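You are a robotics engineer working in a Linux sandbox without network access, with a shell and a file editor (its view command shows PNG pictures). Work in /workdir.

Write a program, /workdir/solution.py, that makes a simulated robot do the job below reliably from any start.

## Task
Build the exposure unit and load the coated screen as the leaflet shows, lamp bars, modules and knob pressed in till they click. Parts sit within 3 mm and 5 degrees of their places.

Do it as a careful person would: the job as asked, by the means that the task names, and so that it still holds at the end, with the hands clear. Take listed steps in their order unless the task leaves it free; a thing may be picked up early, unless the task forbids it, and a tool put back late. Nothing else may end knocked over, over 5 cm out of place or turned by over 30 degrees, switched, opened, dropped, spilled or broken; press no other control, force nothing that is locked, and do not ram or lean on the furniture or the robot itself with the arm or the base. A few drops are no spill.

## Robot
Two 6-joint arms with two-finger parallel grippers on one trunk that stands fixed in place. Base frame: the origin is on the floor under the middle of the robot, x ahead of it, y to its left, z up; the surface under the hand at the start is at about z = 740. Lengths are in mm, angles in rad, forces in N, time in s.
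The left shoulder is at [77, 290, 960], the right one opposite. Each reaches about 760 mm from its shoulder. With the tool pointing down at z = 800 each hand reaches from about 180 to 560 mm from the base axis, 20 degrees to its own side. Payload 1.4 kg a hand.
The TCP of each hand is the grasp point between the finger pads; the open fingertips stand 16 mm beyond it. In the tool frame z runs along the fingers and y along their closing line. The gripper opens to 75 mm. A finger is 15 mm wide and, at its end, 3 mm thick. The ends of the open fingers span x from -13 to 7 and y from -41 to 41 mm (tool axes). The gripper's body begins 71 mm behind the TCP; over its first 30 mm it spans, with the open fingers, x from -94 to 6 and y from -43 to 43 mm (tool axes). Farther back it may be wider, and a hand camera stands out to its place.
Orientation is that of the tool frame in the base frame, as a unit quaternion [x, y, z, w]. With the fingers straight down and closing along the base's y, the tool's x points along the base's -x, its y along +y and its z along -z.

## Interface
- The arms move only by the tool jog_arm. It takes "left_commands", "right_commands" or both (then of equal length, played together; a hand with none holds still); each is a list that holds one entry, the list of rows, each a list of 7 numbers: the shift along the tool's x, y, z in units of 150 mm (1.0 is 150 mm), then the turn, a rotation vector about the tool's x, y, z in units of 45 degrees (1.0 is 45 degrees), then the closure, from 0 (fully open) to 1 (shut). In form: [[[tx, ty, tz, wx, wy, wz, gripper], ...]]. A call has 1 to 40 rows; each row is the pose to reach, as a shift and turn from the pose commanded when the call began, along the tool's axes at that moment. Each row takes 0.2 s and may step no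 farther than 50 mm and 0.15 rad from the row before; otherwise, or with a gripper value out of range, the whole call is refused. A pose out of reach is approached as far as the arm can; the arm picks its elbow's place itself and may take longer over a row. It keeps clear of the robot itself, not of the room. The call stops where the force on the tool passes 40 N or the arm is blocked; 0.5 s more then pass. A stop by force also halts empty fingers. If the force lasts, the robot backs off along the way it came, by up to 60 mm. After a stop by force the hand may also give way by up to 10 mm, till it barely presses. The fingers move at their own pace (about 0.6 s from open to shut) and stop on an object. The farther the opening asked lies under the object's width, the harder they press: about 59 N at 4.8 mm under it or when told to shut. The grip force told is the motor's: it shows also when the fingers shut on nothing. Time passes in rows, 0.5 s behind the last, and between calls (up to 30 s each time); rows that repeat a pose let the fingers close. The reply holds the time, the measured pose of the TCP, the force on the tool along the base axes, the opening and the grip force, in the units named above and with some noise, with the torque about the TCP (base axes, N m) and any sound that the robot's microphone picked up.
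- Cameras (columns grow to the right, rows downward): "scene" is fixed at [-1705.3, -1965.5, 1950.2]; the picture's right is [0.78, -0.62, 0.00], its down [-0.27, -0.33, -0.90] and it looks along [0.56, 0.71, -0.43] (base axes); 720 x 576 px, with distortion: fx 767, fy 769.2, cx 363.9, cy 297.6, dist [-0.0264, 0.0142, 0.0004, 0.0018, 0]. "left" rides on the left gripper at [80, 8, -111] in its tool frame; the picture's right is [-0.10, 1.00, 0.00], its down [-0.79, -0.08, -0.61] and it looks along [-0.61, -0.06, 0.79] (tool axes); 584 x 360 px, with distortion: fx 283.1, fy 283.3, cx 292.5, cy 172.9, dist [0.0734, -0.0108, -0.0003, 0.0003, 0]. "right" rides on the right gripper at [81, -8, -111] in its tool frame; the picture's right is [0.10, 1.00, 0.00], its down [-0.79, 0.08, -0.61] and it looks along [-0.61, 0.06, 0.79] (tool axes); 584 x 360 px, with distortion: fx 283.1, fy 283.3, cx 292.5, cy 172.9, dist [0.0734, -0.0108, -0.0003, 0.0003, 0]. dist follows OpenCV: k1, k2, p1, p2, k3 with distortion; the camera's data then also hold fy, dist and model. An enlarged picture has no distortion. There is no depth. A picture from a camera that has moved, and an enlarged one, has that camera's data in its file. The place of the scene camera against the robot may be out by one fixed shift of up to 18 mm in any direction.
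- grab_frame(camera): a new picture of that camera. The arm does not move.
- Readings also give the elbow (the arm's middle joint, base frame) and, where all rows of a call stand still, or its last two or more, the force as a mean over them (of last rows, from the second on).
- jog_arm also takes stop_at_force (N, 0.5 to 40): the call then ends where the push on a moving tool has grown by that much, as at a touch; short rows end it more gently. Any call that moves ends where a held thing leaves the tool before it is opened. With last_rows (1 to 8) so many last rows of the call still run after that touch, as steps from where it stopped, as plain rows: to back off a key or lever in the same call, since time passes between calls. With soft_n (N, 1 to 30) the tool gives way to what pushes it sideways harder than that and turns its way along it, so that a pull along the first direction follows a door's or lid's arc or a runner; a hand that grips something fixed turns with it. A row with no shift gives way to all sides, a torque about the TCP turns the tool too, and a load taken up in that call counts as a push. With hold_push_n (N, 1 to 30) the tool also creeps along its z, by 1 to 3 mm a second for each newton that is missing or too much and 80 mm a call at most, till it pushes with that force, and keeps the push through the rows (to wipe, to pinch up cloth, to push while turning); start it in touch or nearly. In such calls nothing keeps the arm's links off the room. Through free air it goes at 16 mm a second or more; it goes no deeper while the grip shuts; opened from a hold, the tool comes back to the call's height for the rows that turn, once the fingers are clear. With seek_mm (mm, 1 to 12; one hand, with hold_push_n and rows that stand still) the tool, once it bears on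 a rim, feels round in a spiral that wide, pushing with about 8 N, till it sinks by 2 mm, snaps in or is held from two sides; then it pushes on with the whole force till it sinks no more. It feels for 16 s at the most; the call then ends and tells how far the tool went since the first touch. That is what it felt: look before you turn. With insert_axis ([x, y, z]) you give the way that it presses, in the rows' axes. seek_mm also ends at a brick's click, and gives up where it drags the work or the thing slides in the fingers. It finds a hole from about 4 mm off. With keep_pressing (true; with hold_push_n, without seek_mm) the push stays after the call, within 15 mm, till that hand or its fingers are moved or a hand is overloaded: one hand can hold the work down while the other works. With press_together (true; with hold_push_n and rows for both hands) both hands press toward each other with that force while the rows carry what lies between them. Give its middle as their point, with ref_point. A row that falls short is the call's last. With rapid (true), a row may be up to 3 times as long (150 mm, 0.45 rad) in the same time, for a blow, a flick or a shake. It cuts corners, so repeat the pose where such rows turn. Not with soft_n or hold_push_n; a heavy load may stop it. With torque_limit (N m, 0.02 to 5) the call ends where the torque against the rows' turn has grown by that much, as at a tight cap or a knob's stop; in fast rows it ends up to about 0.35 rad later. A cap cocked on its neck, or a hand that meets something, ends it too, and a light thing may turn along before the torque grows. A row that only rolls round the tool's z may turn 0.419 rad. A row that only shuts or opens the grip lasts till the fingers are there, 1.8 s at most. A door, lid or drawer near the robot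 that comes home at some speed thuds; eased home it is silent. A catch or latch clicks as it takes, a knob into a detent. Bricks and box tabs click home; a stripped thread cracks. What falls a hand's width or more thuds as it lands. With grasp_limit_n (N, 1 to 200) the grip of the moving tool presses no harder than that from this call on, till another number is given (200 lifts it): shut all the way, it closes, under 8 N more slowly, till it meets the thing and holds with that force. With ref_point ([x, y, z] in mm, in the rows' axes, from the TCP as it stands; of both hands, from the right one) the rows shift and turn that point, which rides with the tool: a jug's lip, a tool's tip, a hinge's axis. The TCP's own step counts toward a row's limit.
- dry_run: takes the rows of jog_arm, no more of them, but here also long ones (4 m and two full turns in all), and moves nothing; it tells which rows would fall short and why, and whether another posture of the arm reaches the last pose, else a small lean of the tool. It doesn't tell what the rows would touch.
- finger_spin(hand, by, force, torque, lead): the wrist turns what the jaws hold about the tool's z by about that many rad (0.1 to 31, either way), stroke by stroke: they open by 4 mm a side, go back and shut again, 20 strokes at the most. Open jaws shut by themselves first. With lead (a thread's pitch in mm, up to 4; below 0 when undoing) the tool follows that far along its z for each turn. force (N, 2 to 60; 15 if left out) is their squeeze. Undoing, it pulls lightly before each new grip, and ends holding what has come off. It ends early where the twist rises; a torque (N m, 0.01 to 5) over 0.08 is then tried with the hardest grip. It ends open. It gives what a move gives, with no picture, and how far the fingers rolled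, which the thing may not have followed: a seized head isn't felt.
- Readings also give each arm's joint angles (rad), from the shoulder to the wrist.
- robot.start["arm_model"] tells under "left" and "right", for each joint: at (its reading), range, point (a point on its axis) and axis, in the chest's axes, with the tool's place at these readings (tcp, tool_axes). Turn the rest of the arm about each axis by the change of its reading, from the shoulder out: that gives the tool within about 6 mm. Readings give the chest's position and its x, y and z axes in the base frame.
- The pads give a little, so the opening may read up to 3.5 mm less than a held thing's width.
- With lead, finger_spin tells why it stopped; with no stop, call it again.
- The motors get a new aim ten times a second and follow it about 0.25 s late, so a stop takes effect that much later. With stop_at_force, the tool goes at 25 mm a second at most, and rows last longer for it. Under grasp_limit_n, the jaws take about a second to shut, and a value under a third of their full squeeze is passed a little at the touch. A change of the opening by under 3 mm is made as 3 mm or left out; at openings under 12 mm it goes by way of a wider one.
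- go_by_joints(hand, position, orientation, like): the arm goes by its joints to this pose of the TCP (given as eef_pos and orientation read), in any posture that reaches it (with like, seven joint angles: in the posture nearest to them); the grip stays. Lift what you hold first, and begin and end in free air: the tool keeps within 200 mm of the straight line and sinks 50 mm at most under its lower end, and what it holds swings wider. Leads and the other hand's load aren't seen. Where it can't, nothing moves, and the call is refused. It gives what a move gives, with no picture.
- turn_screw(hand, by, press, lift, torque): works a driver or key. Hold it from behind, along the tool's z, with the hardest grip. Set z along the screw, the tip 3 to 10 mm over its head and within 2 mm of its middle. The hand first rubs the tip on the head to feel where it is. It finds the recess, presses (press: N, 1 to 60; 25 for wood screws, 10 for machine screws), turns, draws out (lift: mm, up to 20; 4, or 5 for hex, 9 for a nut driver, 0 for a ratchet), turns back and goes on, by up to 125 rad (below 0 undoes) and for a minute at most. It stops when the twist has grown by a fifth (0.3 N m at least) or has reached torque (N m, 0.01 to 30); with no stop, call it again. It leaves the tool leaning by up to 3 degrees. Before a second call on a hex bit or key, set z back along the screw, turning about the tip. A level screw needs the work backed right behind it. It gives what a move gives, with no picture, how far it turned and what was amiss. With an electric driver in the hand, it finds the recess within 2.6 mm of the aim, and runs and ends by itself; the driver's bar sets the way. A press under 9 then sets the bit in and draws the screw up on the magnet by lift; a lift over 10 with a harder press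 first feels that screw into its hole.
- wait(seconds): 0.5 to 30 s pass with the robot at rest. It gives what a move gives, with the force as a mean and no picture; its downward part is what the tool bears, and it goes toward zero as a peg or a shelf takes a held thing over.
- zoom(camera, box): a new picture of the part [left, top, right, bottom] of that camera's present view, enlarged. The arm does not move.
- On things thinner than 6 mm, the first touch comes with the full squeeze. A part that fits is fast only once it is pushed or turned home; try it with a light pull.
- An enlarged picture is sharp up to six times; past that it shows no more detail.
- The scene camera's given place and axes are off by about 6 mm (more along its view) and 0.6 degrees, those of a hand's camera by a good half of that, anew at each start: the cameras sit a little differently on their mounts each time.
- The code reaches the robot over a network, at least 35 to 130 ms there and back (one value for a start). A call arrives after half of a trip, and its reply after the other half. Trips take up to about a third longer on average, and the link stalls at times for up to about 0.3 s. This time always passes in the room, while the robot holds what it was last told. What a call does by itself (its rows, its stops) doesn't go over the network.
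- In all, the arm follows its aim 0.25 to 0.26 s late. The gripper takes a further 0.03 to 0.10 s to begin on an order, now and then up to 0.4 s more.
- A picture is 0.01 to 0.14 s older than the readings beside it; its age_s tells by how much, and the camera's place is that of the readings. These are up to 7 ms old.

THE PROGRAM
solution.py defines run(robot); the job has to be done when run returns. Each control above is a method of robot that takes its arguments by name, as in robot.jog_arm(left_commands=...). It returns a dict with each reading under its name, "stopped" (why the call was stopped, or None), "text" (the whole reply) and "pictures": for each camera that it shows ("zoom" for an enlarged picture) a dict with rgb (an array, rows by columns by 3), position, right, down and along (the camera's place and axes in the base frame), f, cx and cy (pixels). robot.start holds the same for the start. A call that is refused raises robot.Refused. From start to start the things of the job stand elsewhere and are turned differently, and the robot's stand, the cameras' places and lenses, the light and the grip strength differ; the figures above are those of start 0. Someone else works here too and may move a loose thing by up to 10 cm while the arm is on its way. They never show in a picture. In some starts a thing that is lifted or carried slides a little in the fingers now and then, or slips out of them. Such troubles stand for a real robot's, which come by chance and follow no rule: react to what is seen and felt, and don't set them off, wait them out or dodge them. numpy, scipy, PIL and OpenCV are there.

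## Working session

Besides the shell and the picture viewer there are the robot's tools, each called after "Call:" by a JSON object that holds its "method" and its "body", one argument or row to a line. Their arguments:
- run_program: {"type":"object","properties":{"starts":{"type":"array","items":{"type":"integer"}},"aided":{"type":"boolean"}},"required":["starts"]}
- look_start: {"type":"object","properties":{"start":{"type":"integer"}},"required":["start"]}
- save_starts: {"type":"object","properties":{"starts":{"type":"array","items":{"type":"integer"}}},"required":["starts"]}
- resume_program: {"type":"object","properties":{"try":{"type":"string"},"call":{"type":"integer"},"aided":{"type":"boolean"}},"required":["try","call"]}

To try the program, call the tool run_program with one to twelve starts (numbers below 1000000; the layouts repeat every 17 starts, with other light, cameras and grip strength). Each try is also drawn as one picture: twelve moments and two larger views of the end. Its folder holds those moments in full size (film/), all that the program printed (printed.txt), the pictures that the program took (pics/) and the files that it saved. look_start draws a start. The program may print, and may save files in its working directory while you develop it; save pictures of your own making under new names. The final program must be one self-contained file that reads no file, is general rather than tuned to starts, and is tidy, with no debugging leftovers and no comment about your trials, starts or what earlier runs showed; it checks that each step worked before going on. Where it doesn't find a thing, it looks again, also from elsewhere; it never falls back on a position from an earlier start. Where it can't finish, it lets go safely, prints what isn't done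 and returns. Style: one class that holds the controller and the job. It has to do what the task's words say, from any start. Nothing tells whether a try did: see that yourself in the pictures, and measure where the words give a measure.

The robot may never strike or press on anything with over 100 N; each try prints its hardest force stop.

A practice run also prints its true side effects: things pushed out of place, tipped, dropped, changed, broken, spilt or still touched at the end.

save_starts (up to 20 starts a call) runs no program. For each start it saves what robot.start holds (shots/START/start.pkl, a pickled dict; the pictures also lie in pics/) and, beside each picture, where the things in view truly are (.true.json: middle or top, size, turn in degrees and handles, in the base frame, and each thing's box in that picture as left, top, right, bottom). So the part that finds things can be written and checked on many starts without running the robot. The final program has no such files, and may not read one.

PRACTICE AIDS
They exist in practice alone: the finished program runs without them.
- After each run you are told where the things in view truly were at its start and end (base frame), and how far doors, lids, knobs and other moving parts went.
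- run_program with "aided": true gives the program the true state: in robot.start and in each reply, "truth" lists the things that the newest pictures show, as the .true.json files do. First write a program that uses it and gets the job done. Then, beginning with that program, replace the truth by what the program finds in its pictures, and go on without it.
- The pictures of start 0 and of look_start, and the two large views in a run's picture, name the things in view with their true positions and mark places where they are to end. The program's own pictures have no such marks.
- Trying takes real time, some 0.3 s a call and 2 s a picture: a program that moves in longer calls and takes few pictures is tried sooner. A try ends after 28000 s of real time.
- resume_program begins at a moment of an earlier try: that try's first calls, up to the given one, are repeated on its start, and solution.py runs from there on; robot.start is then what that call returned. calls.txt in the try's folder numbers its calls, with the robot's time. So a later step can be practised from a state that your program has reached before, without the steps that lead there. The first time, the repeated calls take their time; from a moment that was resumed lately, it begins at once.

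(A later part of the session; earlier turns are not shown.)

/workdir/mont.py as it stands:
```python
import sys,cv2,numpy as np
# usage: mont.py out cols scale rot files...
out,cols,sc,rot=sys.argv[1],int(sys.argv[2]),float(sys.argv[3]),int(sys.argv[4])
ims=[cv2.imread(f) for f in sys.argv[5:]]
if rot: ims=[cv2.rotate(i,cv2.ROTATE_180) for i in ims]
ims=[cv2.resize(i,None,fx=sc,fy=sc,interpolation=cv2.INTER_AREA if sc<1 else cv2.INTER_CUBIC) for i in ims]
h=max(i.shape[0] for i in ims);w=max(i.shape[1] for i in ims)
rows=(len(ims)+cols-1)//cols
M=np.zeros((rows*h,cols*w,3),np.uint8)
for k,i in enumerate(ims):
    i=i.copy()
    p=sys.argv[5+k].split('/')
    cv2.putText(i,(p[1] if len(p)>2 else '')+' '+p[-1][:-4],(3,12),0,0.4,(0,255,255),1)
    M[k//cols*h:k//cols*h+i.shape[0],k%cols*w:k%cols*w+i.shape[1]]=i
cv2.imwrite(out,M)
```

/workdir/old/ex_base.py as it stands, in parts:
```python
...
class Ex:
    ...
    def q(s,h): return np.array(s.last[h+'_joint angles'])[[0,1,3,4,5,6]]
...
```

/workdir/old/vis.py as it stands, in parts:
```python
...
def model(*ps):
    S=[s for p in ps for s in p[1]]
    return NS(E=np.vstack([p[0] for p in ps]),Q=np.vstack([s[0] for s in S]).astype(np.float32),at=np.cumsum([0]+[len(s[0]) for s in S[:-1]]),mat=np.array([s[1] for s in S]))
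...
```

View /workdir/m.png

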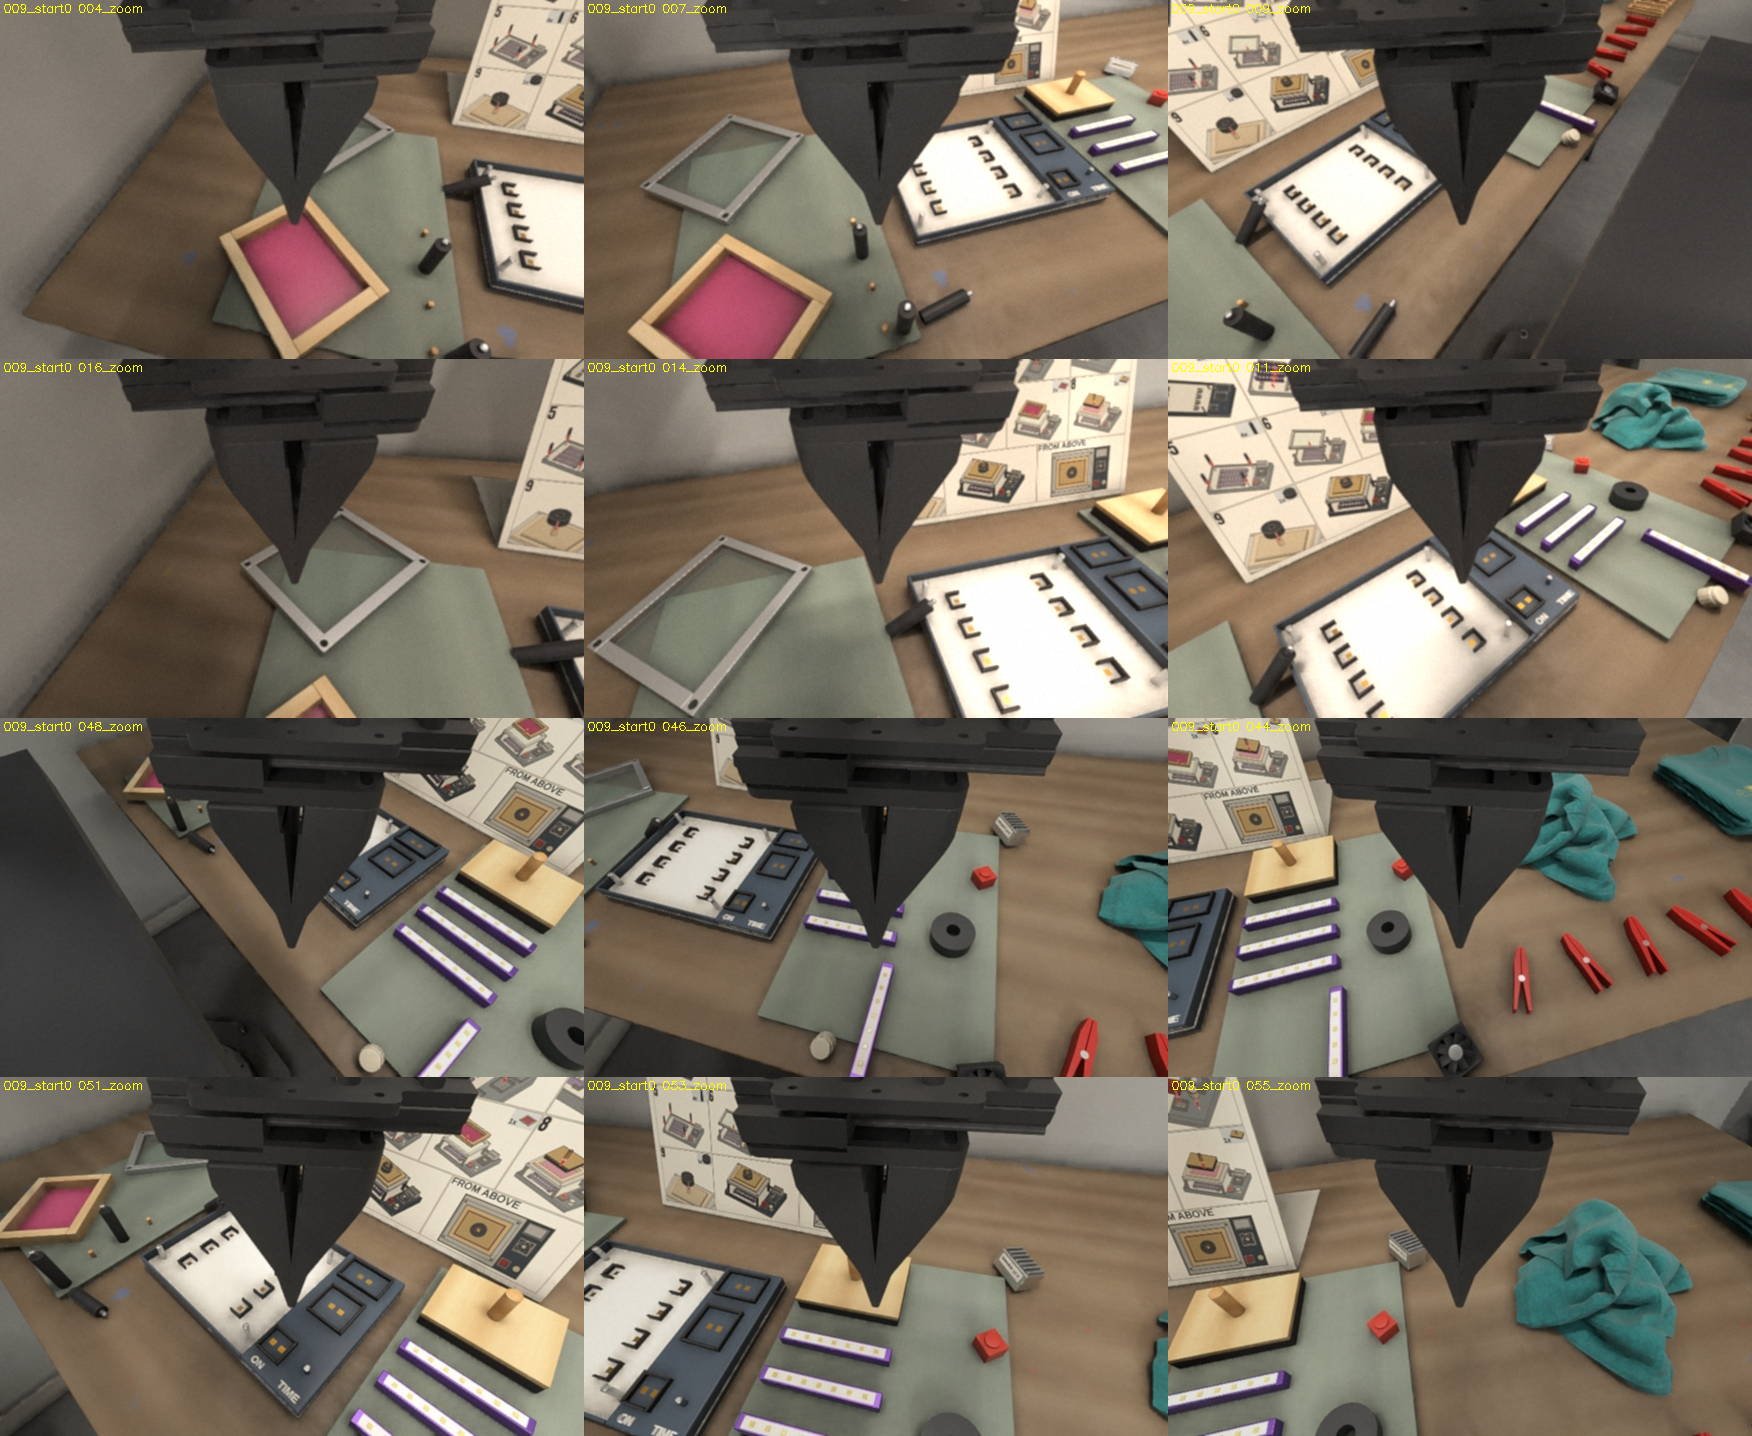

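```bash
mkdir -p /workdir/src /workdir/old && cd /workdir && mv ba.py ex?.py t.py t[2-6].py vis.py kin.py ak.py ex_base.py old/
cat > src/a_geom.py <<'E'
"""Builds the exposure unit and loads the coated screen.

The hand cameras find the parts by matching edge models. Each arm is calibrated against the case, every part is
measured again in the fingers and steered to its place by sight, and each step is checked before the next.
Lengths are in mm; a pose is a 4 x 4 matrix; a part's origin is the middle of its underside.
"""
from types import SimpleNamespace as Record

import cv2
import numpy as np
from numpy.lib.stride_tricks import sliding_window_view
from numpy.linalg import norm
from scipy.optimize import least_squares
from scipy.spatial import ConvexHull
from scipy.spatial.transform import Rotation

HANDS = ('left', 'right')
SIDE = {'left': 1, 'right': -1}
TABLE = 740.0
MAT = 9.0
DEG = np.pi / 180
X, Y, Z = np.eye(3)
DOWN = np.diag([-1.0, 1.0, -1.0])


# ---------------------------------------------------------------- poses

def unit(v):
    return v / (norm(v, axis=-1, keepdims=True) + 1e-12)


def turn(axis, angle):
    """Rotation matrices about coordinate axis 0, 1 or 2."""
    angle = np.asarray(angle, float)
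    i, j = (axis + 1) % 3, (axis + 2) % 3
    R = np.zeros(angle.shape + (3, 3))
    R[..., axis, axis] = 1
    R[..., i, i] = R[..., j, j] = np.cos(angle)
    R[..., j, i] = np.sin(angle)
    R[..., i, j] = -R[..., j, i]
    return R


def rx(degrees):
    return turn(0, np.radians(degrees))


def ry(degrees):
    return turn(1, np.radians(degrees))


def rz(degrees):
    return turn(2, np.radians(degrees))


def rotation(vector):
    return cv2.Rodrigues(np.array(vector, float))[0]


def rotvec(R):
    return Rotation.from_matrix(R).as_rotvec()


def pose(R=np.eye(3), p=(0, 0, 0)):
    p = np.asarray(p, float)
    T = np.zeros(np.broadcast_shapes(R.shape[:-2], p.shape[:-1]) + (4, 4))
    T[..., :3, :3], T[..., :3, 3], T[..., 3, 3] = R, p, 1
    return T


def shift(p):
    return pose(p=p)


def inv(T):
    R = np.swapaxes(T[..., :3, :3], -1, -2)
    return pose(R, -(R @ T[..., :3, 3:])[..., 0])


def apply(T, points):
    """One point, or rows of points, moved by one pose or by each of several."""
    points = np.asarray(points, float)
    if points.ndim == 1:
        return T[..., :3, :3] @ points + T[..., :3, 3]
    return points @ np.swapaxes(T[..., :3, :3], -1, -2) + T[..., None, :3, 3]


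def about(point, R):
    """The turn R about a point."""
    return pose(R, point - R @ point)


def nudged(T, step, pivot):
    """T shifted by step[:3] and turned by step[3:] about its own point pivot."""
    return shift(step[:3]) @ about(apply(T, pivot), rotation(step[3:])) @ T


def difference(A, B, pivot=(0, 0, 0)):
    """The step that nudges B to A."""
    return np.r_[apply(A, pivot) - apply(B, pivot), rotvec(A[:3, :3] @ B[:3, :3].T)]


def heading(v):
    return np.degrees(np.arctan2(v[..., 1], v[..., 0]))


def stiffness(*spread):
    """Information matrix for spreads in mm (three) and degrees (three)."""
    return np.diag((np.array(spread) * [1, 1, 1, DEG, DEG, DEG]) ** -2.0)


# ---------------------------------------------------------------- arm kinematics

def read_links(model, chest):
    """Link lengths and joint ranges, for angles counted from upper arm up, forearm level, fingers down."""
    used = [0, 1, 3, 4, 5, 6]
    zero = np.array([0, 0, 1, 1, 1, 0]) * np.pi / 2
    M, points, axes = np.eye(4), [], []
    for joint, angle in zip(used, zero):
        point, axis = np.add(model['point'][joint], chest), unit(np.array(model['axis'][joint]))
        points.append(apply(M, point))
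        axes.append(M[:3, :3] @ axis)
        M = M @ about(point, rotation(axis * (angle - model['at'][joint])))
    P, tcp = np.array(points), apply(M, np.add(model['tcp'], chest))
    signs = np.sign([axes[0][2], 1, 1, 1, axes[4][0], axes[5][2]])
    return Record(base=np.r_[P[0, :2], P[1, 2]], shoulder=P[1, 0] - P[0, 0], upper=P[2, 2] - P[1, 2],
                  fore=(P[3] - P[2]) * [1, 0, 1], drop=P[3, 2] - P[4, 2],
                  wrist=DOWN @ (np.r_[P[5, :2], P[4, 2]] - tcp),
                  range=np.sort((np.array(model['range'])[used] - zero[:, None]) * signs[:, None], axis=1))


def forward(links, q):
    """Tool poses for joint angles."""
    swing, pitch = turn(2, q[..., 0]), np.cumsum(q[..., 1:4], axis=-1)
    wrist = (links.shoulder * X + turn(1, pitch[..., 0]) @ (links.upper * Z) + turn(1, pitch[..., 1]) @ links.fore
             - turn(1, pitch[..., 2]) @ (links.drop * Z))
    R = swing @ turn(1, pitch[..., 2]) @ turn(0, q[..., 4]) @ turn(2, q[..., 5]) @ DOWN
    return pose(R, links.base + (swing @ wrist[..., None])[..., 0] - R @ links.wrist)


def joints(links, T):
    """Joint angles for tool poses; beyond the reach the elbow comes out straight."""
    R = T[..., :3, :3]
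    wrist = apply(T, links.wrist) - links.base
    swing = np.arctan2(wrist[..., 1], wrist[..., 0])
    M = turn(2, -swing) @ R @ DOWN
    pitch = np.arctan2(M[..., 0, 2], M[..., 2, 2])
    out = np.hypot(wrist[..., 0], wrist[..., 1]) - links.shoulder + links.drop * np.sin(pitch)
    up = wrist[..., 2] + links.drop * np.cos(pitch)
    fore = norm(links.fore)
    bend = np.arccos(np.clip((out ** 2 + up ** 2 - links.upper ** 2 - fore ** 2) / (2 * links.upper * fore), -1, 1))
    shoulder = np.arctan2(out, up) - np.arctan2(fore * np.sin(bend), links.upper + fore * np.cos(bend))
    elbow = bend - np.arctan2(links.fore[0], links.fore[2])
    return np.stack([swing, shoulder, elbow, pitch - shoulder - elbow, -np.arcsin(np.clip(M[..., 1, 2], -1, 1)),
                     np.arctan2(M[..., 1, 0], M[..., 1, 1])], axis=-1)


E
cat > src/b_shapes.py <<'E'
# ---------------------------------------------------------------- edge models

# Weights on log RGB whose sum is greater inside a material than beside it; zeros accept any contrast.
CONTRAST = {'plain': (0, 0, 0), 'steel': (0, 0, 0), 'dark': (-.33, -.33, -.33), 'light': (.33, .33, .33),
            'gold': (.6, .4, -1), 'purple': (.4, -1, .6), 'red': (1, -.6, -.4), 'blue': (-1, -.1, .8)}
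MATERIALS = list(CONTRAST)
WEIGHTS = np.array(list(CONTRAST.values()), np.float32)
CREASE, MARKING, FLANK = range(3)
EDGE = np.dtype([('point', float, 3), ('along', float, 3), ('face', float, 3), ('other', float, 3),
                 ('radius', float), ('sort', int), ('weight', float), ('material', int)])


def edge_points(points, along, face, other, material, radius, sort, weight):
    edges = np.zeros(len(points), EDGE)
    for name, value in zip(EDGE.names, (points, along, face, other, radius, sort, weight, MATERIALS.index(material))):
        edges[name] = value
    return edges[edges['weight'] > 0]


def line(a, b, face, other, material, radius, sort, weight, step):
    count = int(norm(b - a) / step + .537)
    share = (np.arange(count) + .75) / (count + .5)
    return edge_points(a + share[:, None] * (b - a), unit(b - a), face, other, material, radius, sort, weight)


def circle(centre, size, face, material, radius, sort, weight):
    out = rz(np.linspace(0, 360, max(12, int(2.513 * size)), endpoint=False)) @ X
    return edge_points(centre + size * out, np.cross(face, out), face, out, material, radius, sort, weight)


def solid(corners, material, radius=0, step=2.5, weight=1):
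    """A piece of a shape: its edges, and the convex bodies that hide what is behind them."""
    corners = np.array(corners, float)
    hull = ConvexHull(corners)
    planes, edges = hull.equations, {}
    for i, neighbours in enumerate(hull.neighbors):
        for j in neighbours:
            if tuple(planes[i, :3].round(2)) < tuple(planes[j, :3].round(2)):
                a, b = sorted(set(hull.simplices[i]) & set(hull.simplices[j]))
                edges[a, b] = line(corners[a], corners[b], planes[i, :3], planes[j, :3], material, radius, CREASE,
                                   weight, step)
    body = Record(planes=np.unique(planes.round(5), axis=0), corners=corners, material=material)
    return np.concatenate([edges[key] for key in sorted(edges)]), [body]


def box(x, y, length, width, low, high, material, radius=0, step=2.5, weight=1):
    corners = [(x + s * length / 2, y + t * width / 2, z) for s in (-1, 1) for t in (-1, 1) for z in (low, high)]
    return solid(corners, material, radius, step, weight)


def cylinder(x, y, size, low, high, material, radius=0, weight=1):
    a, b = np.array([[x, y, low], [x, y, high]], float)
    out = rz(np.arange(0, 360, 22.5)) @ X
    edges = [circle(a, size, -Z, material, radius, CREASE, weight),
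             circle(b, size, Z, material, radius, CREASE, weight),
             line(a, b, 0, 0, material, size, FLANK, weight, 2.5),
             line(b, a, 0, 0, material, size, FLANK, weight, 2.5)]
    planes = np.r_[np.c_[out, -.98 * size - out @ a], [[0, 0, 1, -high], [0, 0, -1, low]]]
    body = Record(planes=planes, corners=np.r_[a + size * out, b + size * out], material=material)
    return np.concatenate(edges), [body]


def patch(centre, length, width, material, step=2.5, axes=(X, Y, Z), weight=1):
    """A flat rectangular marking."""
    u, v, up = axes
    sides = [(s * a, b) for s in (-1, 1) for a, b in ((u * length / 2, v * width / 2), (v * width / 2, u * length / 2))]
    return np.concatenate([line(centre + a - b, centre + a + b, up, unit(a), material, 0, MARKING, weight, step)
                           for a, b in sides]), []


def disc(centre, size, material, face=Z, weight=1):
    """A flat round marking."""
    return circle(centre, size, face, material, 0, MARKING, weight), []


def frame(length, width, height, material, radius):
    return [piece for s in (-1, 1) for piece in (
        box(0, s * (width / 2 - 7), length, 14, 0, height, material, radius, 5),
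        box(s * (length / 2 - 7), 0, 14, width, 0, height, material, radius, 5))]


def socket_wall(x, y, z, facing, length, height):
    section = ((0, 0), (3, 0), (3, height), (1.4, height), (0, height - 1.6))
    corners = [(out, s * length / 2, up) for s in (-1, 1) for out, up in section]
    return solid(apply(pose(rz(facing), (x, y, z)), corners), 'dark')


def shape(*pieces):
    bodies = [body for piece in pieces for body in piece[1]]
    corners = np.vstack([body.corners for body in bodies])
    return Record(edges=np.concatenate([piece[0] for piece in pieces]), bodies=bodies, corners=corners,
                  planes=np.vstack([body.planes for body in bodies]).astype(np.float32),
                  first=np.cumsum([0] + [len(body.planes) for body in bodies[:-1]]),
                  materials=np.array([MATERIALS.index(body.material) for body in bodies]),
                  centre=(corners.min(0) + corners.max(0)) / 2, size=np.ptp(corners, axis=0))


FLOOR, RIM, DECK = 13.0, 26.0, 27.0
BAR_PLACES = [(-40, y, FLOOR) for y in (-54, -18, 18, 54)]
POST_PLACES = [(-40 + x, y, FLOOR) for x in (-86, 86) for y in (-71, 71)]
SOCKETS = {'switch': (82.2, -62, 24, 24), 'fan': (100.2, 12, 40, 40), 'driver': (100.2, 68, 50, 30)}
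SHAFT = (122.2, -62)


def case_body():
    return [box(101.35, 0, 77.3, 190, 0, DECK, 'blue', 1, 6), box(-138.5, 0, 3, 190, 0, RIM, 'blue', .5, 6),
            *[box(-38.65, y, 202.7, 3, 0, RIM, 'blue', .5, 6) for y in (-93.5, 93.5)],
            box(0, 0, 278, 188, 0, FLOOR, 'plain', weight=0), patch((-37.15, 0, FLOOR), 199.7, 184, 'light', 6)]


def case_fittings():
    pieces = [cylinder(*SHAFT, 2.9, DECK, 38, 'steel', 1, .5)]
    for x, y, z in POST_PLACES:
        pieces.append(cylinder(x, y, 3.4, z, 36, 'steel', 1, .5))
    for s in (-1, 1):
        for x, y, z in BAR_PLACES:
            pieces += [patch((x + 52 * s, y, z + .1), 6, 6, 'gold', 2),
                       socket_wall(x + 60.4 * s, y, z, 90 - 90 * s, 20.6, 6.6),
                       *[socket_wall(x + 55 * s, y + 7.4 * t, z, 90 * t, 16.7, 6.6) for t in (-1, 1)]]
        for x, y, length, width in SOCKETS.values():
            pieces += [patch((x + 6 * s, y, DECK + .1), 6, 6, 'gold', 2),
                       socket_wall(x + s * (length / 2 + .4), y, DECK, 90 - 90 * s, width + 6.8, 5.5),
                       socket_wall(x, y + s * (width / 2 + .4), DECK, 90 * s, length + 6.8, 5.5)]
    return pieces


SHAPES = {
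    'case': shape(*case_body(), *case_fittings()),
    'bar': shape(box(0, 0, 120, 14, 0, 15, 'purple', .8), patch((0, 0, 15.2), 109, 10.8, 'light'),
                 *[patch((x, 0, 16), 4.5, 4.5, 'gold', 2, weight=.5) for x in range(-45, 46, 15)]),
    'fan': shape(box(0, 0, 40, 40, 0, 17.3, 'dark', 1), disc((0, 0, 18), 6.5, 'light')),
    'driver': shape(box(0, 0, 50, 30, 0, 26, 'plain', .8), box(0, 0, 44.4, 28.4, 26, 30, 'plain', weight=0),
                    *[patch((7.1 * k, 0, 30), 1.8, 28.4, 'light', 5) for k in range(-3, 4)],
                    *[patch((0, 15 * s, 12), 42, 11, 'light', axes=(X, Z, s * Y)) for s in (-1, 1)]),
    'knob': shape(cylinder(0, 0, 11, 0, 13, 'light'), cylinder(0, 0, 10.5, 13, 19, 'light', 1.5)),
    'switch': shape(box(0, 0, 24, 24, 0, 20, 'red', 1.1), cylinder(0, 0, 7.6, 20, 23, 'plain', 1)),
    'post': shape(cylinder(0, 0, 8, 0, 56, 'dark'), cylinder(0, 0, 3, 56, 63, 'steel', .7)),
    'pane': shape(*frame(186, 156, 12, 'plain', .3),
                  *[disc((x, y, 12), 4, 'dark') for x in (-86, 86) for y in (-71, 71)]),
    'screen': shape(*frame(154, 124, 18, 'gold', .7), box(0, 0, 150, 120, 0, .5, 'purple', weight=0),
                    patch((0, 0, .5), 126, 96, 'purple', 5)),
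    'pad': shape(box(0, 0, 120, 90, 0, 16, 'dark', 0, 5), box(0, 0, 120, 90, 16, 21, 'light', .7, 5),
                 cylinder(0, 0, 7, 21, 62, 'plain', 1.5)),
    'weight': shape(cylinder(0, 0, 26, 0, 22, 'dark'), disc((0, 0, 22), 8.3, 'dark')),
}


def crossings(model, points, eye):
    """Which bodies each ray from a point to the eye passes, and how far along it leaves them."""
    start = points.astype(np.float32) @ model.planes[:, :3].T + model.planes[:, 3]
    change = model.planes[:, :3] @ eye.astype(np.float32) + model.planes[:, 3] - start
    share = -start / np.where(change == 0, 1e-6, change)
    enter = np.maximum.reduceat(np.where(change < 0, share, -9), model.first, axis=1)
    leave = np.minimum.reduceat(np.where(change >= 0, share, 9), model.first, axis=1)
    return (enter < leave) & (enter < 1), leave


def outline(model, eye):
    """The edge points that show from an eye in the model's frame: points, outward normals, indices."""
    edges = model.edges
    view = unit(eye - edges['point'])
    front, back = (edges['face'] * view).sum(1), (edges['other'] * view).sum(1)
    index = np.flatnonzero(np.where(edges['sort'] == MARKING, front > .15,
                                    (edges['sort'] == FLANK) | ((front > 0) != (back > 0))))
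    edges = edges[index]
    marking, flank = (edges['sort'] == MARKING)[:, None], (edges['sort'] == FLANK)[:, None]
    radius, corner = edges['radius'][:, None], edges['face'] + edges['other']
    normal = unit(np.cross(edges['along'], view[index]))
    normal *= np.where((normal * np.where(marking, edges['other'], corner)).sum(1) < 0, -1, 1)[:, None]
    probe = edges['point'] + np.where(marking, .1 * edges['face'], (radius * flank + .15) * normal)
    passed, leave = crossings(model, probe, eye)
    alike = (model.materials == edges['material'][:, None]) & ~marking
    shown = ~(passed & ((leave > .004) | alike)).any(1)
    return (edges['point'] + radius * (normal - corner))[shown], normal[shown], index[shown]


E
```

```text
(no output)
```

```bash
cd /workdir && python3 - <<'E'
import pickle
st,D=pickle.load(open('runs/009_start0/survey.pkl','rb'))
print({k:v for k,v in D[0]['pic'].items() if k!='rgb'}, D[0]['w'])
print({k:v for k,v in st['pictures']['left'].items() if k!='rgb'})
print(st['truth'][:2]); print(list(st))
print([d['w'] for d in D])
E
p=runs/009_start; python3 mont.py m.png 3 1 0 ${p}0/pics/021_zoom.png ${p}0/pics/023_zoom.png ${p}0/pics/061_zoom.png $(ls ${p}5/pics/*zoom.png | sed -n '8p;22p') $(ls ${p}7/pics/*zoom.png | sed -n '8p')
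```

```text
{'position': array([ 211. ,  360. , 1070.5]), 'right': array([-0.2497,  0.9683,  0.0049]), 'down': array([0.7691, 0.1952, 0.6086]), 'along': array([ 0.5883,  0.1558, -0.7934]), 'f': 290.3, 'cx': 292.5, 'cy': 172.8, 'age_s': 0.107} 0.0
{'position': array([ 222. ,  147.5, 1072.5]), 'right': array([0.101 , 0.9949, 0.0013]), 'down': array([ 0.7924, -0.0812,  0.6045]), 'along': array([ 0.6015, -0.06  , -0.7966]), 'f': 283.1, 'cx': 292.5, 'cy': 172.9, 'fy': 283.3, 'dist': array([ 0.0734, -0.0108, -0.0003,  0.0003,  0.    ]), 'model': 'radial', 'age_s': 0.112}
[{'name': 'exposure unit case', 'centre': [464.0, 43.0, 759.0], 'size': [280.0, 190.0, 38.0], 'yaw': -92.0, 'tilt': 0, 'foot_top_z': [740.0, 778.0]}, {'name': 'corner post', 'centre': [509.0, 194.0, 767.0], 'size': [16.0, 16.0, 63.0], 'yaw': 175.0, 'tilt': 51, 'foot_top_z': [740.0, 793.0]}]
['stopped', 'text', 'time_s', 'left_eef_pos', 'left_orientation', 'left_ft_force', 'left_torque', 'left_width', 'left_grasp_force', 'left_joint angles', 'left_elbow', 'right_eef_pos', 'right_orientation', 'right_ft_force', 'right_torque', 'right_width', 'right_grasp_force', 'right_joint angles', 'right_elbow', 'chest position', 'chest axes', 'truth', 'pictures', 'arm_model']
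[0.0, 0.0, 0.0, 0.0, 0.0, 0.0, 75.0, 37.8, 75.0, 37.8, 75.0, 37.8, 75.0, 37.8, 0.0, 0.0, 0.0, 0.0, 0.0, 0.0, 74.4, 37.5, 74.4, 37.5, 74.4, 37.5, 74.4, 37.5]
```

View /workdir/m.png

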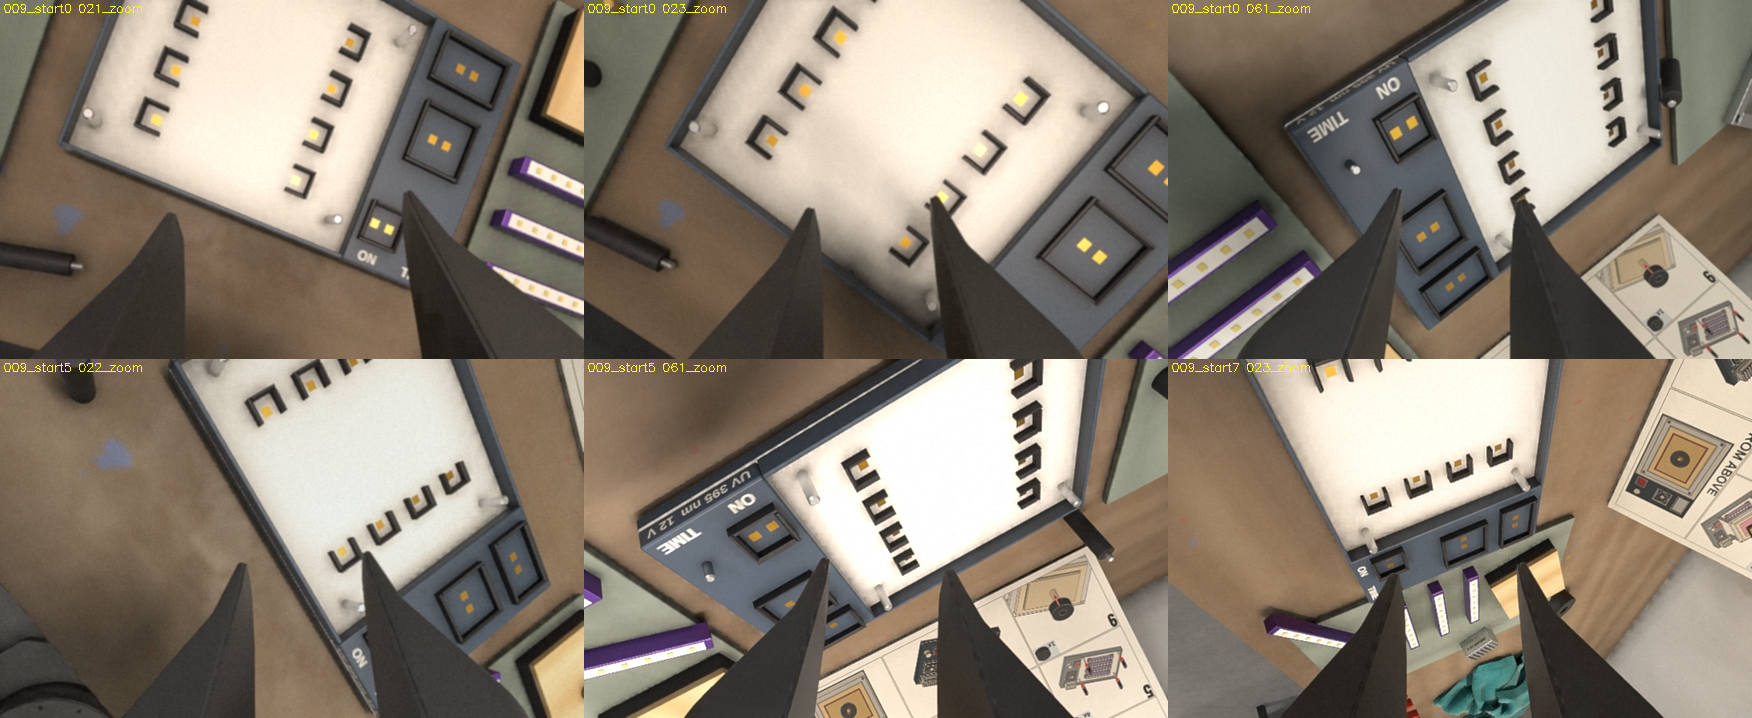

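```bash
cd /workdir && cat > src/c_vision.py <<'E'
# ---------------------------------------------------------------- matching models to pictures

def project(picture, points):
    """Pixels of points given in the camera's frame."""
    return picture.centre + picture.focal * points[..., :2] / np.maximum(points[..., 2:], 5)


def sample(image, pixels):
    return cv2.remap(image, pixels.astype(np.float32), None, cv2.INTER_LINEAR, borderMode=cv2.BORDER_REPLICATE)


def cover(mask, picture, corners, margin=0):
    """Marks what a convex body hides; corners are in the camera's frame."""
    corners = corners[corners[:, 2] > 10]
    if len(corners) > 2:
        polygon = cv2.convexHull(project(picture, corners).round().astype(np.int32))
        cv2.fillConvexPoly(mask, polygon, 1)
        cv2.polylines(mask, [polygon], True, 1, 1 + int(2 * margin * picture.focal / corners[:, 2].mean()))


def blocked(mask, pixels):
    column, row = np.moveaxis(np.clip(pixels, 0, np.subtract(mask.shape[::-1], 1)).astype(int), -1, 0)
    return mask[row, column] > 0


def edge_candidates(picture, mask, model, T, reach):
    """Steps in colour within reach pixels across the outline of a model at T in the camera's frame."""
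    points, normals, index = outline(model, inv(T)[:3, 3])
    seen = apply(T, points)
    pixels = project(picture, seen)
    free = (seen[:, 2] > 30) & ~blocked(mask, pixels)
    if free.sum() < 4:
        return None
    points, normals, index, pixels = points[free], normals[free], index[free], pixels[free]
    edges = model.edges[index]
    along = unit(project(picture, apply(T, points + .1 * edges['along'])) - pixels)
    across = along[:, ::-1] * [1, -1]
    across *= np.sign(((project(picture, apply(T, points + .1 * normals)) - pixels) * across).sum(1))[:, None]
    steps = np.arange(-reach - 3.0, reach + 4)
    comb = pixels[:, None] + steps[:, None] * across[:, None]
    colour = sum(sample(picture.image, comb + k * along[:, None]) for k in (-1.5, 0, 1.5)) / 3
    slope = norm(colour[:, 3:-1] - colour[:, 1:-3], axis=2)
    before, peak, after = slope[:, :-2], slope[:, 1:-1], slope[:, 2:]
    ratio = np.log((colour[:, 1:-5] + 12) / (colour[:, 5:-1] + 12))
    weights = WEIGHTS[edges['material']][:, None]
    contrast = np.where(weights.any(2), (ratio * weights).sum(2), norm(ratio, axis=2) / 2)
    return Record(points=points, pixels=pixels, across=across, index=index, weight=edges['weight'], share=free.mean(),
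                  offset=steps[3:-3] + np.clip((before - after) / (2 * (before - 2 * peak + after) - 1e-6), -.5, .5),
                  strength=np.clip((contrast - .03) / .15, 0, 1) * (peak > before) * (peak >= after) * peak / (peak + 6))


def fit(views, model, T, prior, blurs=(3, 2, 1.2, .7, .4), expected=None):
    """Pulls a model onto the edges in views: (picture, mask, pose of T's frame in the camera).

    prior is the information that holds T to expected; blurs are the shrinking capture ranges in mm."""
    expected = T if expected is None else expected
    result = Record(T=T, information=np.zeros((6, 6)), score=0.0, share=0.0, support=0.0, matches=[])
    for blur in blurs:
        matches = []
        for picture, mask, A in views:
            scale = picture.focal / max(apply(A @ T, model.centre)[2], 100)
            width = max(blur * scale, 1.1)
            match = edge_candidates(picture, mask, model, A @ T, int(2.5 * width) + 1)
            if match:
                match.picture, match.A, match.width = picture, A, width
                match.variance = (.2 + (.2 * scale) ** 2 + (width / 4) ** 2) * (1 + match.weight.sum() / 50)
                matches.append(match)
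        if not matches:
            return result
        for _ in range(3):
            H, g = np.zeros((6, 6)), prior @ difference(expected, T, model.centre)
            for match in matches:
                points = apply(T, match.points)
                seen = apply(match.A, points)
                miss = match.offset - ((project(match.picture, seen) - match.pixels) * match.across).sum(1)[:, None]
                chance = match.strength * np.exp(-.5 * (miss / match.width) ** 2)
                total = chance.sum(1)
                match.miss, match.found = (chance * miss).sum(1) / (total + 1e-9), total / (total + .15)
                pull = np.c_[match.across, -(match.across * seen[:, :2]).sum(1) / seen[:, 2]]
                match.pull = pull * (match.picture.focal / seen[:, 2:]) @ match.A[:3, :3]
                J = np.c_[match.pull, np.cross(points - apply(T, model.centre), match.pull)]
                weighted = J.T * (match.found * match.weight / match.variance)
                H, g = H + weighted @ J, g + weighted @ match.miss
            T = nudged(T, np.linalg.solve(H + prior, g), model.centre)
        support = sum(match.weight @ np.clip(match.found / .65, 0, 1) for match in matches)
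        result = Record(T=T, information=H, score=support / sum(match.weight.sum() for match in matches),
                        share=sum(match.share for match in matches), support=support, matches=matches)
    return result


def top_view(picture, mask, corner, size, cell, height):
    """The picture as seen from above on a level plane (first index x), and where it is blind."""
    grid = corner + cell * np.moveaxis(np.indices(size), 0, -1)
    seen = apply(inv(picture.T), np.dstack([grid, np.full(size, height)]))
    pixels = project(picture, seen)
    return sample(picture.image, pixels), blocked(mask, pixels) | (seen[..., 2] < 30)


def edge_maps(image, blind):
    """How well each cell, give or take one, suits an edge of each material facing each of 16 ways."""
    logs = np.log(cv2.GaussianBlur(image, (0, 0), .6) + 12)
    slope = np.stack([cv2.Sobel(logs, -1, *order) for order in ((0, 1), (1, 0))]) / -4
    strongest = np.take_along_axis(slope, norm(slope, axis=0).argmax(-1)[None, ..., None], -1)[..., 0]
    ways = (rz(np.arange(16) * 22.5) @ X)[:, :2].astype(np.float32)
    maps = []
    for weights in WEIGHTS:
        step = slope @ weights if weights.any() else strongest
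        facing = np.tensordot(ways, step, 1)
        facing = facing if weights.any() else np.abs(facing)
        value = (np.clip(facing / .15 - .15, 0, 1) * (facing > .92 * norm(step, axis=0)) * 100).astype(np.uint8)
        maps += [np.where(blind, np.uint8(35), cv2.dilate(layer, None)) for layer in value]
    return np.array(maps)


def scan(picture, mask, model, rests, region, cell):
    """Tries a model in each resting pose all over a region (low and high corner); best (score, pose) per tile."""
    height, tile = TABLE + 18, int(np.clip(2000 / model.size[2], 28 * cell, 120) / cell)
    border = int((norm(model.size) / 2 + 90) / cell)
    tiles = np.ceil((region[1] - region[0]) / (tile * cell)).astype(int)
    corner = region[0] - border * cell
    image, blind = top_view(picture, mask, corner, tuple(tiles * tile + 2 * border), cell, height)
    windows = sliding_window_view(edge_maps(image, blind), (tile, tile), axis=(1, 2))
    eye, results = picture.T[:3, 3], []
    for first in border + tile * np.array(list(np.ndindex(*tiles))):
        middle = np.r_[corner + cell * (first + tile / 2), TABLE + 6]
        if blind[first[0]:first[0] + tile, first[1]:first[1] + tile].mean() > .8 or unit(eye - middle)[2] < .45:
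            continue
        best = (0, None)
        for T in shift(middle) @ rests:
            points, normals, index = outline(model, apply(inv(T), eye))
            some = slice(None, None, 1 + len(index) // 90)
            rays = apply(T, points[some]) - eye
            spots = first + ((eye + rays * (height - eye[2]) / rays[:, 2:] - middle)[:, :2] / cell).round().astype(int)
            way = (heading(normals[some] @ T[:3, :3].T) / 22.5).round().astype(int) % 16
            total = windows[model.edges['material'][index[some]] * 16 + way, *spots.T].sum(0, dtype=np.uint16)
            _, score, _, (j, i) = cv2.minMaxLoc(cv2.GaussianBlur(total, (3, 3), .5) / (100 * len(way)))
            if score > best[0]:
                best = score, shift(cell * np.array([i - tile / 2, j - tile / 2, 0])) @ T
        results.append(best)
    return sorted((result for result in results if result[0] > .4), key=lambda result: -result[0])


E
cat > lib.py <<'E'
"""dev: loads the helper part of the program + drawing"""
import os,pickle,time,sys,glob
os.environ.setdefault('OMP_NUM_THREADS','1')
for f in ('a_geom','b_shapes','c_vision'): exec(compile(open(f'/workdir/src/{f}.py').read(),f'src/{f}.py','exec'))
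np.set_printoptions(precision=2,suppress=True,linewidth=170)
def draw(pic,results,sc=1.5,crop=False):
    im=cv2.resize(pic.rgb[...,::-1],None,fx=sc,fy=sc,interpolation=cv2.INTER_CUBIC);U=[]
    for r in results:
        for m in r.matches:
            if m.picture is pic:
                for u,g in zip(m.pixels,m.found): U.append(u*sc);cv2.circle(im,tuple((((u+.5)*sc-.5)*16).astype(int)),11,(0,255,0) if g>.5 else (0,0,255),-1,cv2.LINE_AA,4)
    if crop and U:
        lo=np.maximum(np.min(U,0)-25,0).astype(int);hi=(np.max(U,0)+25).astype(int);im=im[lo[1]:hi[1],lo[0]:hi[0]]
        k=crop/max(im.shape);im=cv2.resize(im,None,fx=k,fy=k,interpolation=cv2.INTER_AREA)
    return im
def mont(ims,cols,out='/workdir/m.png',labels=None):
    h=max(i.shape[0] for i in ims);w=max(i.shape[1] for i in ims)
    M=np.zeros(((len(ims)+cols-1)//cols*h,cols*w,3),np.uint8)
    for k,i in enumerate(ims):
        M[k//cols*h:k//cols*h+i.shape[0],k%cols*w:k%cols*w+i.shape[1]]=i
        if labels: cv2.putText(M,str(labels[k]),(k%cols*w+3,k//cols*h+12),0,.42,(0,255,255),1)
    cv2.imwrite(out,M)
FING=np.array([[4,0,14],[0,0,16],[-10,0,13],[-52,0,-42],[-60,0,-71],[11,0,-71],[5,0,-13],[4,2,14],[-10,2,13],[4,26,-50],[4,26,-71],[-40,26,-71]],float)
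def campose(p): return pose(Rotation.from_matrix(np.array([p['right'],p['down'],p['along']]).T).as_matrix(),p['position'])
def load(s):
    st,D=pickle.load(open(f'/workdir/runs/009_start{s}/survey.pkl','rb'));arms={};P=[]
    for h in HANDS:
        T=pose(Rotation.from_quat(st[h+'_orientation']).as_matrix(),st[h+'_eef_pos'])
        arms[h]=Record(links=read_links(st['arm_model'][h],st['chest position']),mount=inv(T)@campose(st['pictures'][h]))
    for d in D:
        p=d['pic'];a=arms[d['h']];rgb=np.asarray(p['rgb'])
        pic=Record(rgb=rgb,image=cv2.GaussianBlur(rgb.astype(np.float32),(0,0),.8),focal=p['f'],centre=np.array([p['cx'],p['cy']])-.5,T=campose(p),hand=d['h'],width=d['w'],kind=d['kind'],truth=d['truth'])
        pic.q=joints(a.links,pic.T@inv(a.mount))
        m=np.ones(rgb.shape[:2],np.uint8);m[4:min(rgb.shape[0]-4,int(pic.centre[1]+.33*pic.focal)),4:-4]=0;pic.frame=m.copy()
        for sg in(-1,1): cover(m,pic,apply(inv(a.mount),(FING+[0,d['w']/2,0])*[1,sg,1]),7)
        pic.mask=m;P.append(pic)
    return st,arms,P
E
cat > t1.py <<'E'
from lib import *
ims=[];lab=[]
body=shape(*case_body())
for s in (0,1,5,6,7,9,13,14,15,16):
    st,arms,P=load(s);c=[t for t in st['truth'] if 'case' in t['name']][0]
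    for p in P:
        if p.kind!='survey' or [q is p for q in P].index(True)%14 not in(1,2,3,4): continue
        t=time.time()
        R=scan(p,p.mask,body,pose(rz(np.arange(0,360,5.))),np.array([[250,-150],[700,400]]),6);t1=time.time()-t
        F=[fit([(p,p.mask,inv(p.T))],SHAPES['case'],T,stiffness(30,30,30,6,6,10),(10,7,5,3,2,1.2,.7)) for sc,T in R[:3]]
        if not F: print(s,p.hand,'none');continue
        f=max(F,key=lambda f:f.support*f.score)
        print(s,p.hand,'%.1f %.1f'%(t1,time.time()-t),'scan %.2f fit %.2f share %.2f'%(R[0][0],f.score,f.share),f.T[:3,3]-c['centre']+19*Z,round(heading(f.T[:3,0])-c['yaw']))
E
python3 t1.py
```

```text
0 left 0.5 0.9 scan 0.72 fit 0.96 share 0.80 [-13.06   5.34  -7.36] 1
0 left 0.5 0.8 scan 0.65 fit 0.93 share 0.55 [-10.11  18.44 -13.57] 1
0 left 0.5 0.8 scan 0.69 fit 0.97 share 0.64 [-9.95 11.72 -5.36] 1
0 left 0.6 0.9 scan 0.67 fit 0.96 share 0.78 [-8.8   0.52 -0.41] 1
0 right 0.4 0.7 scan 0.91 fit 0.93 share 0.88 [-0.81 -5.08 -0.84] 0
0 right 0.3 0.6 scan 0.51 fit 0.97 share 0.30 [ 1.98  7.02 15.3 ] 0
0 right 0.5 0.9 scan 0.75 fit 0.97 share 0.69 [6.06 4.16 6.95] 0
0 right 0.3 0.6 scan 0.69 fit 0.97 share 0.78 [ 3.34 -3.63 -7.3 ] 0
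1 left 0.6 0.8 scan 0.61 fit 0.99 share 0.43 [ 6.83 -4.99  6.91] -1
1 left 0.5 0.7 scan 0.70 fit 0.93 share 0.40 [  8.78 -26.97  13.23] -2
1 left 0.4 0.7 scan 0.77 fit 0.97 share 0.40 [ 13.52 -15.97   8.33] -1
1 left 0.5 0.8 scan 0.83 fit 0.99 share 0.92 [9.6  1.01 1.44] -1
1 right 0.4 0.7 scan 0.66 fit 0.91 share 0.68 [  1.67   0.84 -16.5 ] 0
1 right 0.3 0.6 scan 0.55 fit 0.49 share 0.56 [130.41 -59.58   0.49] 266
1 right 0.5 0.8 scan 0.53 fit 0.32 share 0.91 [-172.65  328.68   -6.7 ] 12
1 right 0.3 0.5 scan 0.76 fit 0.96 share 0.91 [  4.71   0.48 -11.87] 0
5 left 0.5 0.7 scan 0.47 fit 0.36 share 0.46 [   0.72 -190.6    18.88] 183
5 left 0.5 0.7 scan 0.81 fit 0.97 share 0.91 [  0.86 -29.59  -2.31] -2
5 left 0.4 0.7 scan 0.70 fit 0.99 share 0.74 [  7.6  -19.24  -4.26] -2
5 left 0.5 0.8 scan 0.86 fit 0.98 share 0.85 [ 8.04 -6.01  4.02] -2
5 right 0.4 0.6 scan 0.60 fit 0.85 share 0.71 [  0.75  -6.09 -13.81] -1
5 right 0.3 0.5 scan 0.43 fit 0.21 share 0.68 [ -29.28 -292.74   -8.53] 175
5 right 0.5 0.7 scan 0.59 fit 0.95 share 0.35 [ 1.54 -8.67  2.71] -2
5 right 0.3 0.5 scan 0.60 fit 0.98 share 0.48 [  5.59  -1.23 -13.24] -2
6 left 0.5 0.7 scan 0.66 fit 0.94 share 0.68 [-1.94  1.08 -9.03] -1
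6 left 0.5 0.7 scan 0.64 fit 0.90 share 0.35 [ 0.48 -3.09 -3.58] -1
6 left 0.4 0.6 scan 0.76 fit 0.93 share 0.43 [ 4.08 -1.9  -2.96] 0
6 left 0.5 0.8 scan 0.79 fit 0.96 share 0.95 [ 2.27  0.55 -6.48] 0
6 right 0.5 0.8 scan 0.62 fit 0.94 share 0.50 [-6.87  0.71 14.28] -2
6 right 0.5 0.8 scan 0.61 fit 0.97 share 0.61 [-14.39  -5.95  -4.69] -2
6 right 0.7 1.0 scan 0.56 fit 0.38 share 0.59 [-25.27 -42.58  19.06] 179
6 right 0.5 0.8 scan 0.78 fit 0.97 share 0.89 [-4.14  3.54 15.09] -2
7 left 0.9 1.2 scan 0.49 fit 0.26 share 0.93 [-101.23 -210.67   14.39] 169
7 left 0.8 1.0 scan 0.74 fit 0.98 share 0.77 [10.97 -4.65 17.41] -1
7 left 0.6 0.9 scan 0.69 fit 0.98 share 0.68 [ 9.43  1.75 13.86] -1
7 left 0.8 1.1 scan 0.75 fit 0.98 share 0.89 [2.06 8.5  3.25] -1
7 right 0.7 0.9 scan 0.64 fit 0.92 share 0.65 [ 20.21 -14.28  -1.93] -4
7 right 0.5 0.8 scan 0.56 fit 0.30 share 0.60 [ -84.77 -291.74  -12.85] 177
7 right 0.8 1.1 scan 0.60 fit 0.50 share 0.32 [ 64.49  62.27 -24.16] 89
7 right 0.5 0.8 scan 0.61 fit 0.97 share 0.48 [21.28 -0.29 -0.97] -4
9 left 0.9 1.1 scan 0.55 fit 0.33 share 0.82 [ -39.88 -338.19    6.11] -180
9 left 0.8 1.1 scan 0.77 fit 0.97 share 0.75 [-3.58 -9.29  2.32] 1
9 left 0.6 0.9 scan 0.59 fit 0.99 share 0.47 [ -0.98 -10.35  -0.16] 1
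9 left 0.8 1.1 scan 0.67 fit 0.98 share 0.58 [ 9.   -3.84  5.4 ] 1
9 right 0.6 0.8 scan 0.58 fit 0.93 share 0.36 [-4.34  5.51 -0.06] 0
9 right 0.5 0.8 scan 0.50 fit 0.40 share 0.33 [  13.27 -193.02  -36.87] 90
9 right 0.8 1.0 scan 0.73 fit 0.93 share 0.41 [-1.55  5.44  4.81] 0
9 right 0.4 0.7 scan 0.46 fit 0.27 share 0.67 [ -86.2  -338.92   24.  ] -7
13 left 0.8 1.1 scan 0.82 fit 0.97 share 0.70 [-1.86  6.95 -5.65] 0
13 left 0.7 0.9 scan 0.71 fit 0.98 share 0.63 [ 1.17  6.07 -0.73] 0
13 left 0.7 1.0 scan 0.72 fit 0.97 share 0.75 [ 1.27  4.84 -1.03] 1
13 left 0.9 1.1 scan 0.65 fit 0.98 share 0.68 [-0.06  2.81 -4.88] 1
13 right 0.6 0.9 scan 0.88 fit 0.97 share 0.89 [21.5   4.84 17.11] -4
13 right 0.5 0.8 scan 0.51 fit 0.28 share 0.69 [-142.54 -182.49  -17.7 ] 151
13 right 0.7 1.0 scan 0.76 fit 0.99 share 0.55 [-0.38 15.18  9.86] -4
13 right 0.5 0.7 scan 0.65 fit 0.99 share 0.52 [22.32 16.83 14.58] -4
14 left 0.8 1.1 scan 0.70 fit 0.96 share 0.65 [  8.6  -10.3   11.38] -1
14 left 0.7 1.0 scan 0.56 fit 0.93 share 0.32 [ -2.57 -30.99  17.71] -1
14 left 0.6 0.9 scan 0.75 fit 0.94 share 0.53 [  7.01 -24.86   6.79] -1
14 left 0.8 1.1 scan 0.83 fit 0.96 share 0.89 [14.14 -9.22  0.81] -1
14 right 0.5 0.8 scan 0.62 fit 0.93 share 0.68 [-17.78 -17.73 -20.42] 0
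14 right 0.4 0.7 scan 0.63 fit 0.96 share 0.68 [  0.94 -24.46  -9.3 ] 0
14 right 0.9 1.2 scan 0.66 fit 0.97 share 0.78 [ -1.6  -21.71  -5.44] 0
14 right 0.5 0.9 scan 0.70 fit 0.97 share 0.90 [-13.27 -12.86 -13.74] 0
15 left 0.8 1.0 scan 0.78 fit 0.93 share 0.59 [3.46 5.81 2.34] 0
15 left 0.8 1.0 scan 0.69 fit 0.97 share 0.68 [ 3.69 -5.62  7.37] 0
15 left 0.7 1.0 scan 0.78 fit 0.98 share 0.76 [ 3.47 -4.75  3.27] 0
15 left 0.7 1.0 scan 0.84 fit 0.96 share 0.94 [ 6.48  2.05 -2.03] 0
15 right 0.6 0.9 scan 0.72 fit 0.95 share 0.71 [19.12 -3.64 10.6 ] -3
15 right 0.6 0.8 scan 0.61 fit 0.95 share 0.30 [10.1  11.52 15.32] -3
15 right 0.9 1.1 scan 0.77 fit 0.99 share 0.60 [10.6  11.32 10.23] -3
15 right 0.4 0.7 scan 0.81 fit 0.96 share 0.71 [24.37  3.43  4.96] -3
16 left 0.7 0.9 scan 0.65 fit 0.92 share 0.56 [-12.59  -6.67   5.48] -1
16 left 0.7 1.0 scan 0.68 fit 0.90 share 0.38 [-12.06  -6.67  -4.55] -1
16 left 0.5 0.7 scan 0.78 fit 0.92 share 0.38 [-6.52 -2.4  -0.41] -1
16 left 0.6 0.9 scan 0.87 fit 0.96 share 0.93 [-10.18  -2.3    7.22] -1
16 right 0.4 0.6 scan 0.63 fit 0.96 share 0.41 [  4.47 -10.97 -10.47] -2
16 right 0.3 0.6 scan 0.64 fit 0.97 share 0.68 [  2.38 -14.64 -13.84] -2
16 right 0.5 0.8 scan 0.53 fit 0.40 share 0.65 [  6.99 -93.43 -10.05] 179
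16 right 0.3 0.6 scan 0.84 fit 0.98 share 0.91 [ 6.65 -4.52 -5.14] -2
```

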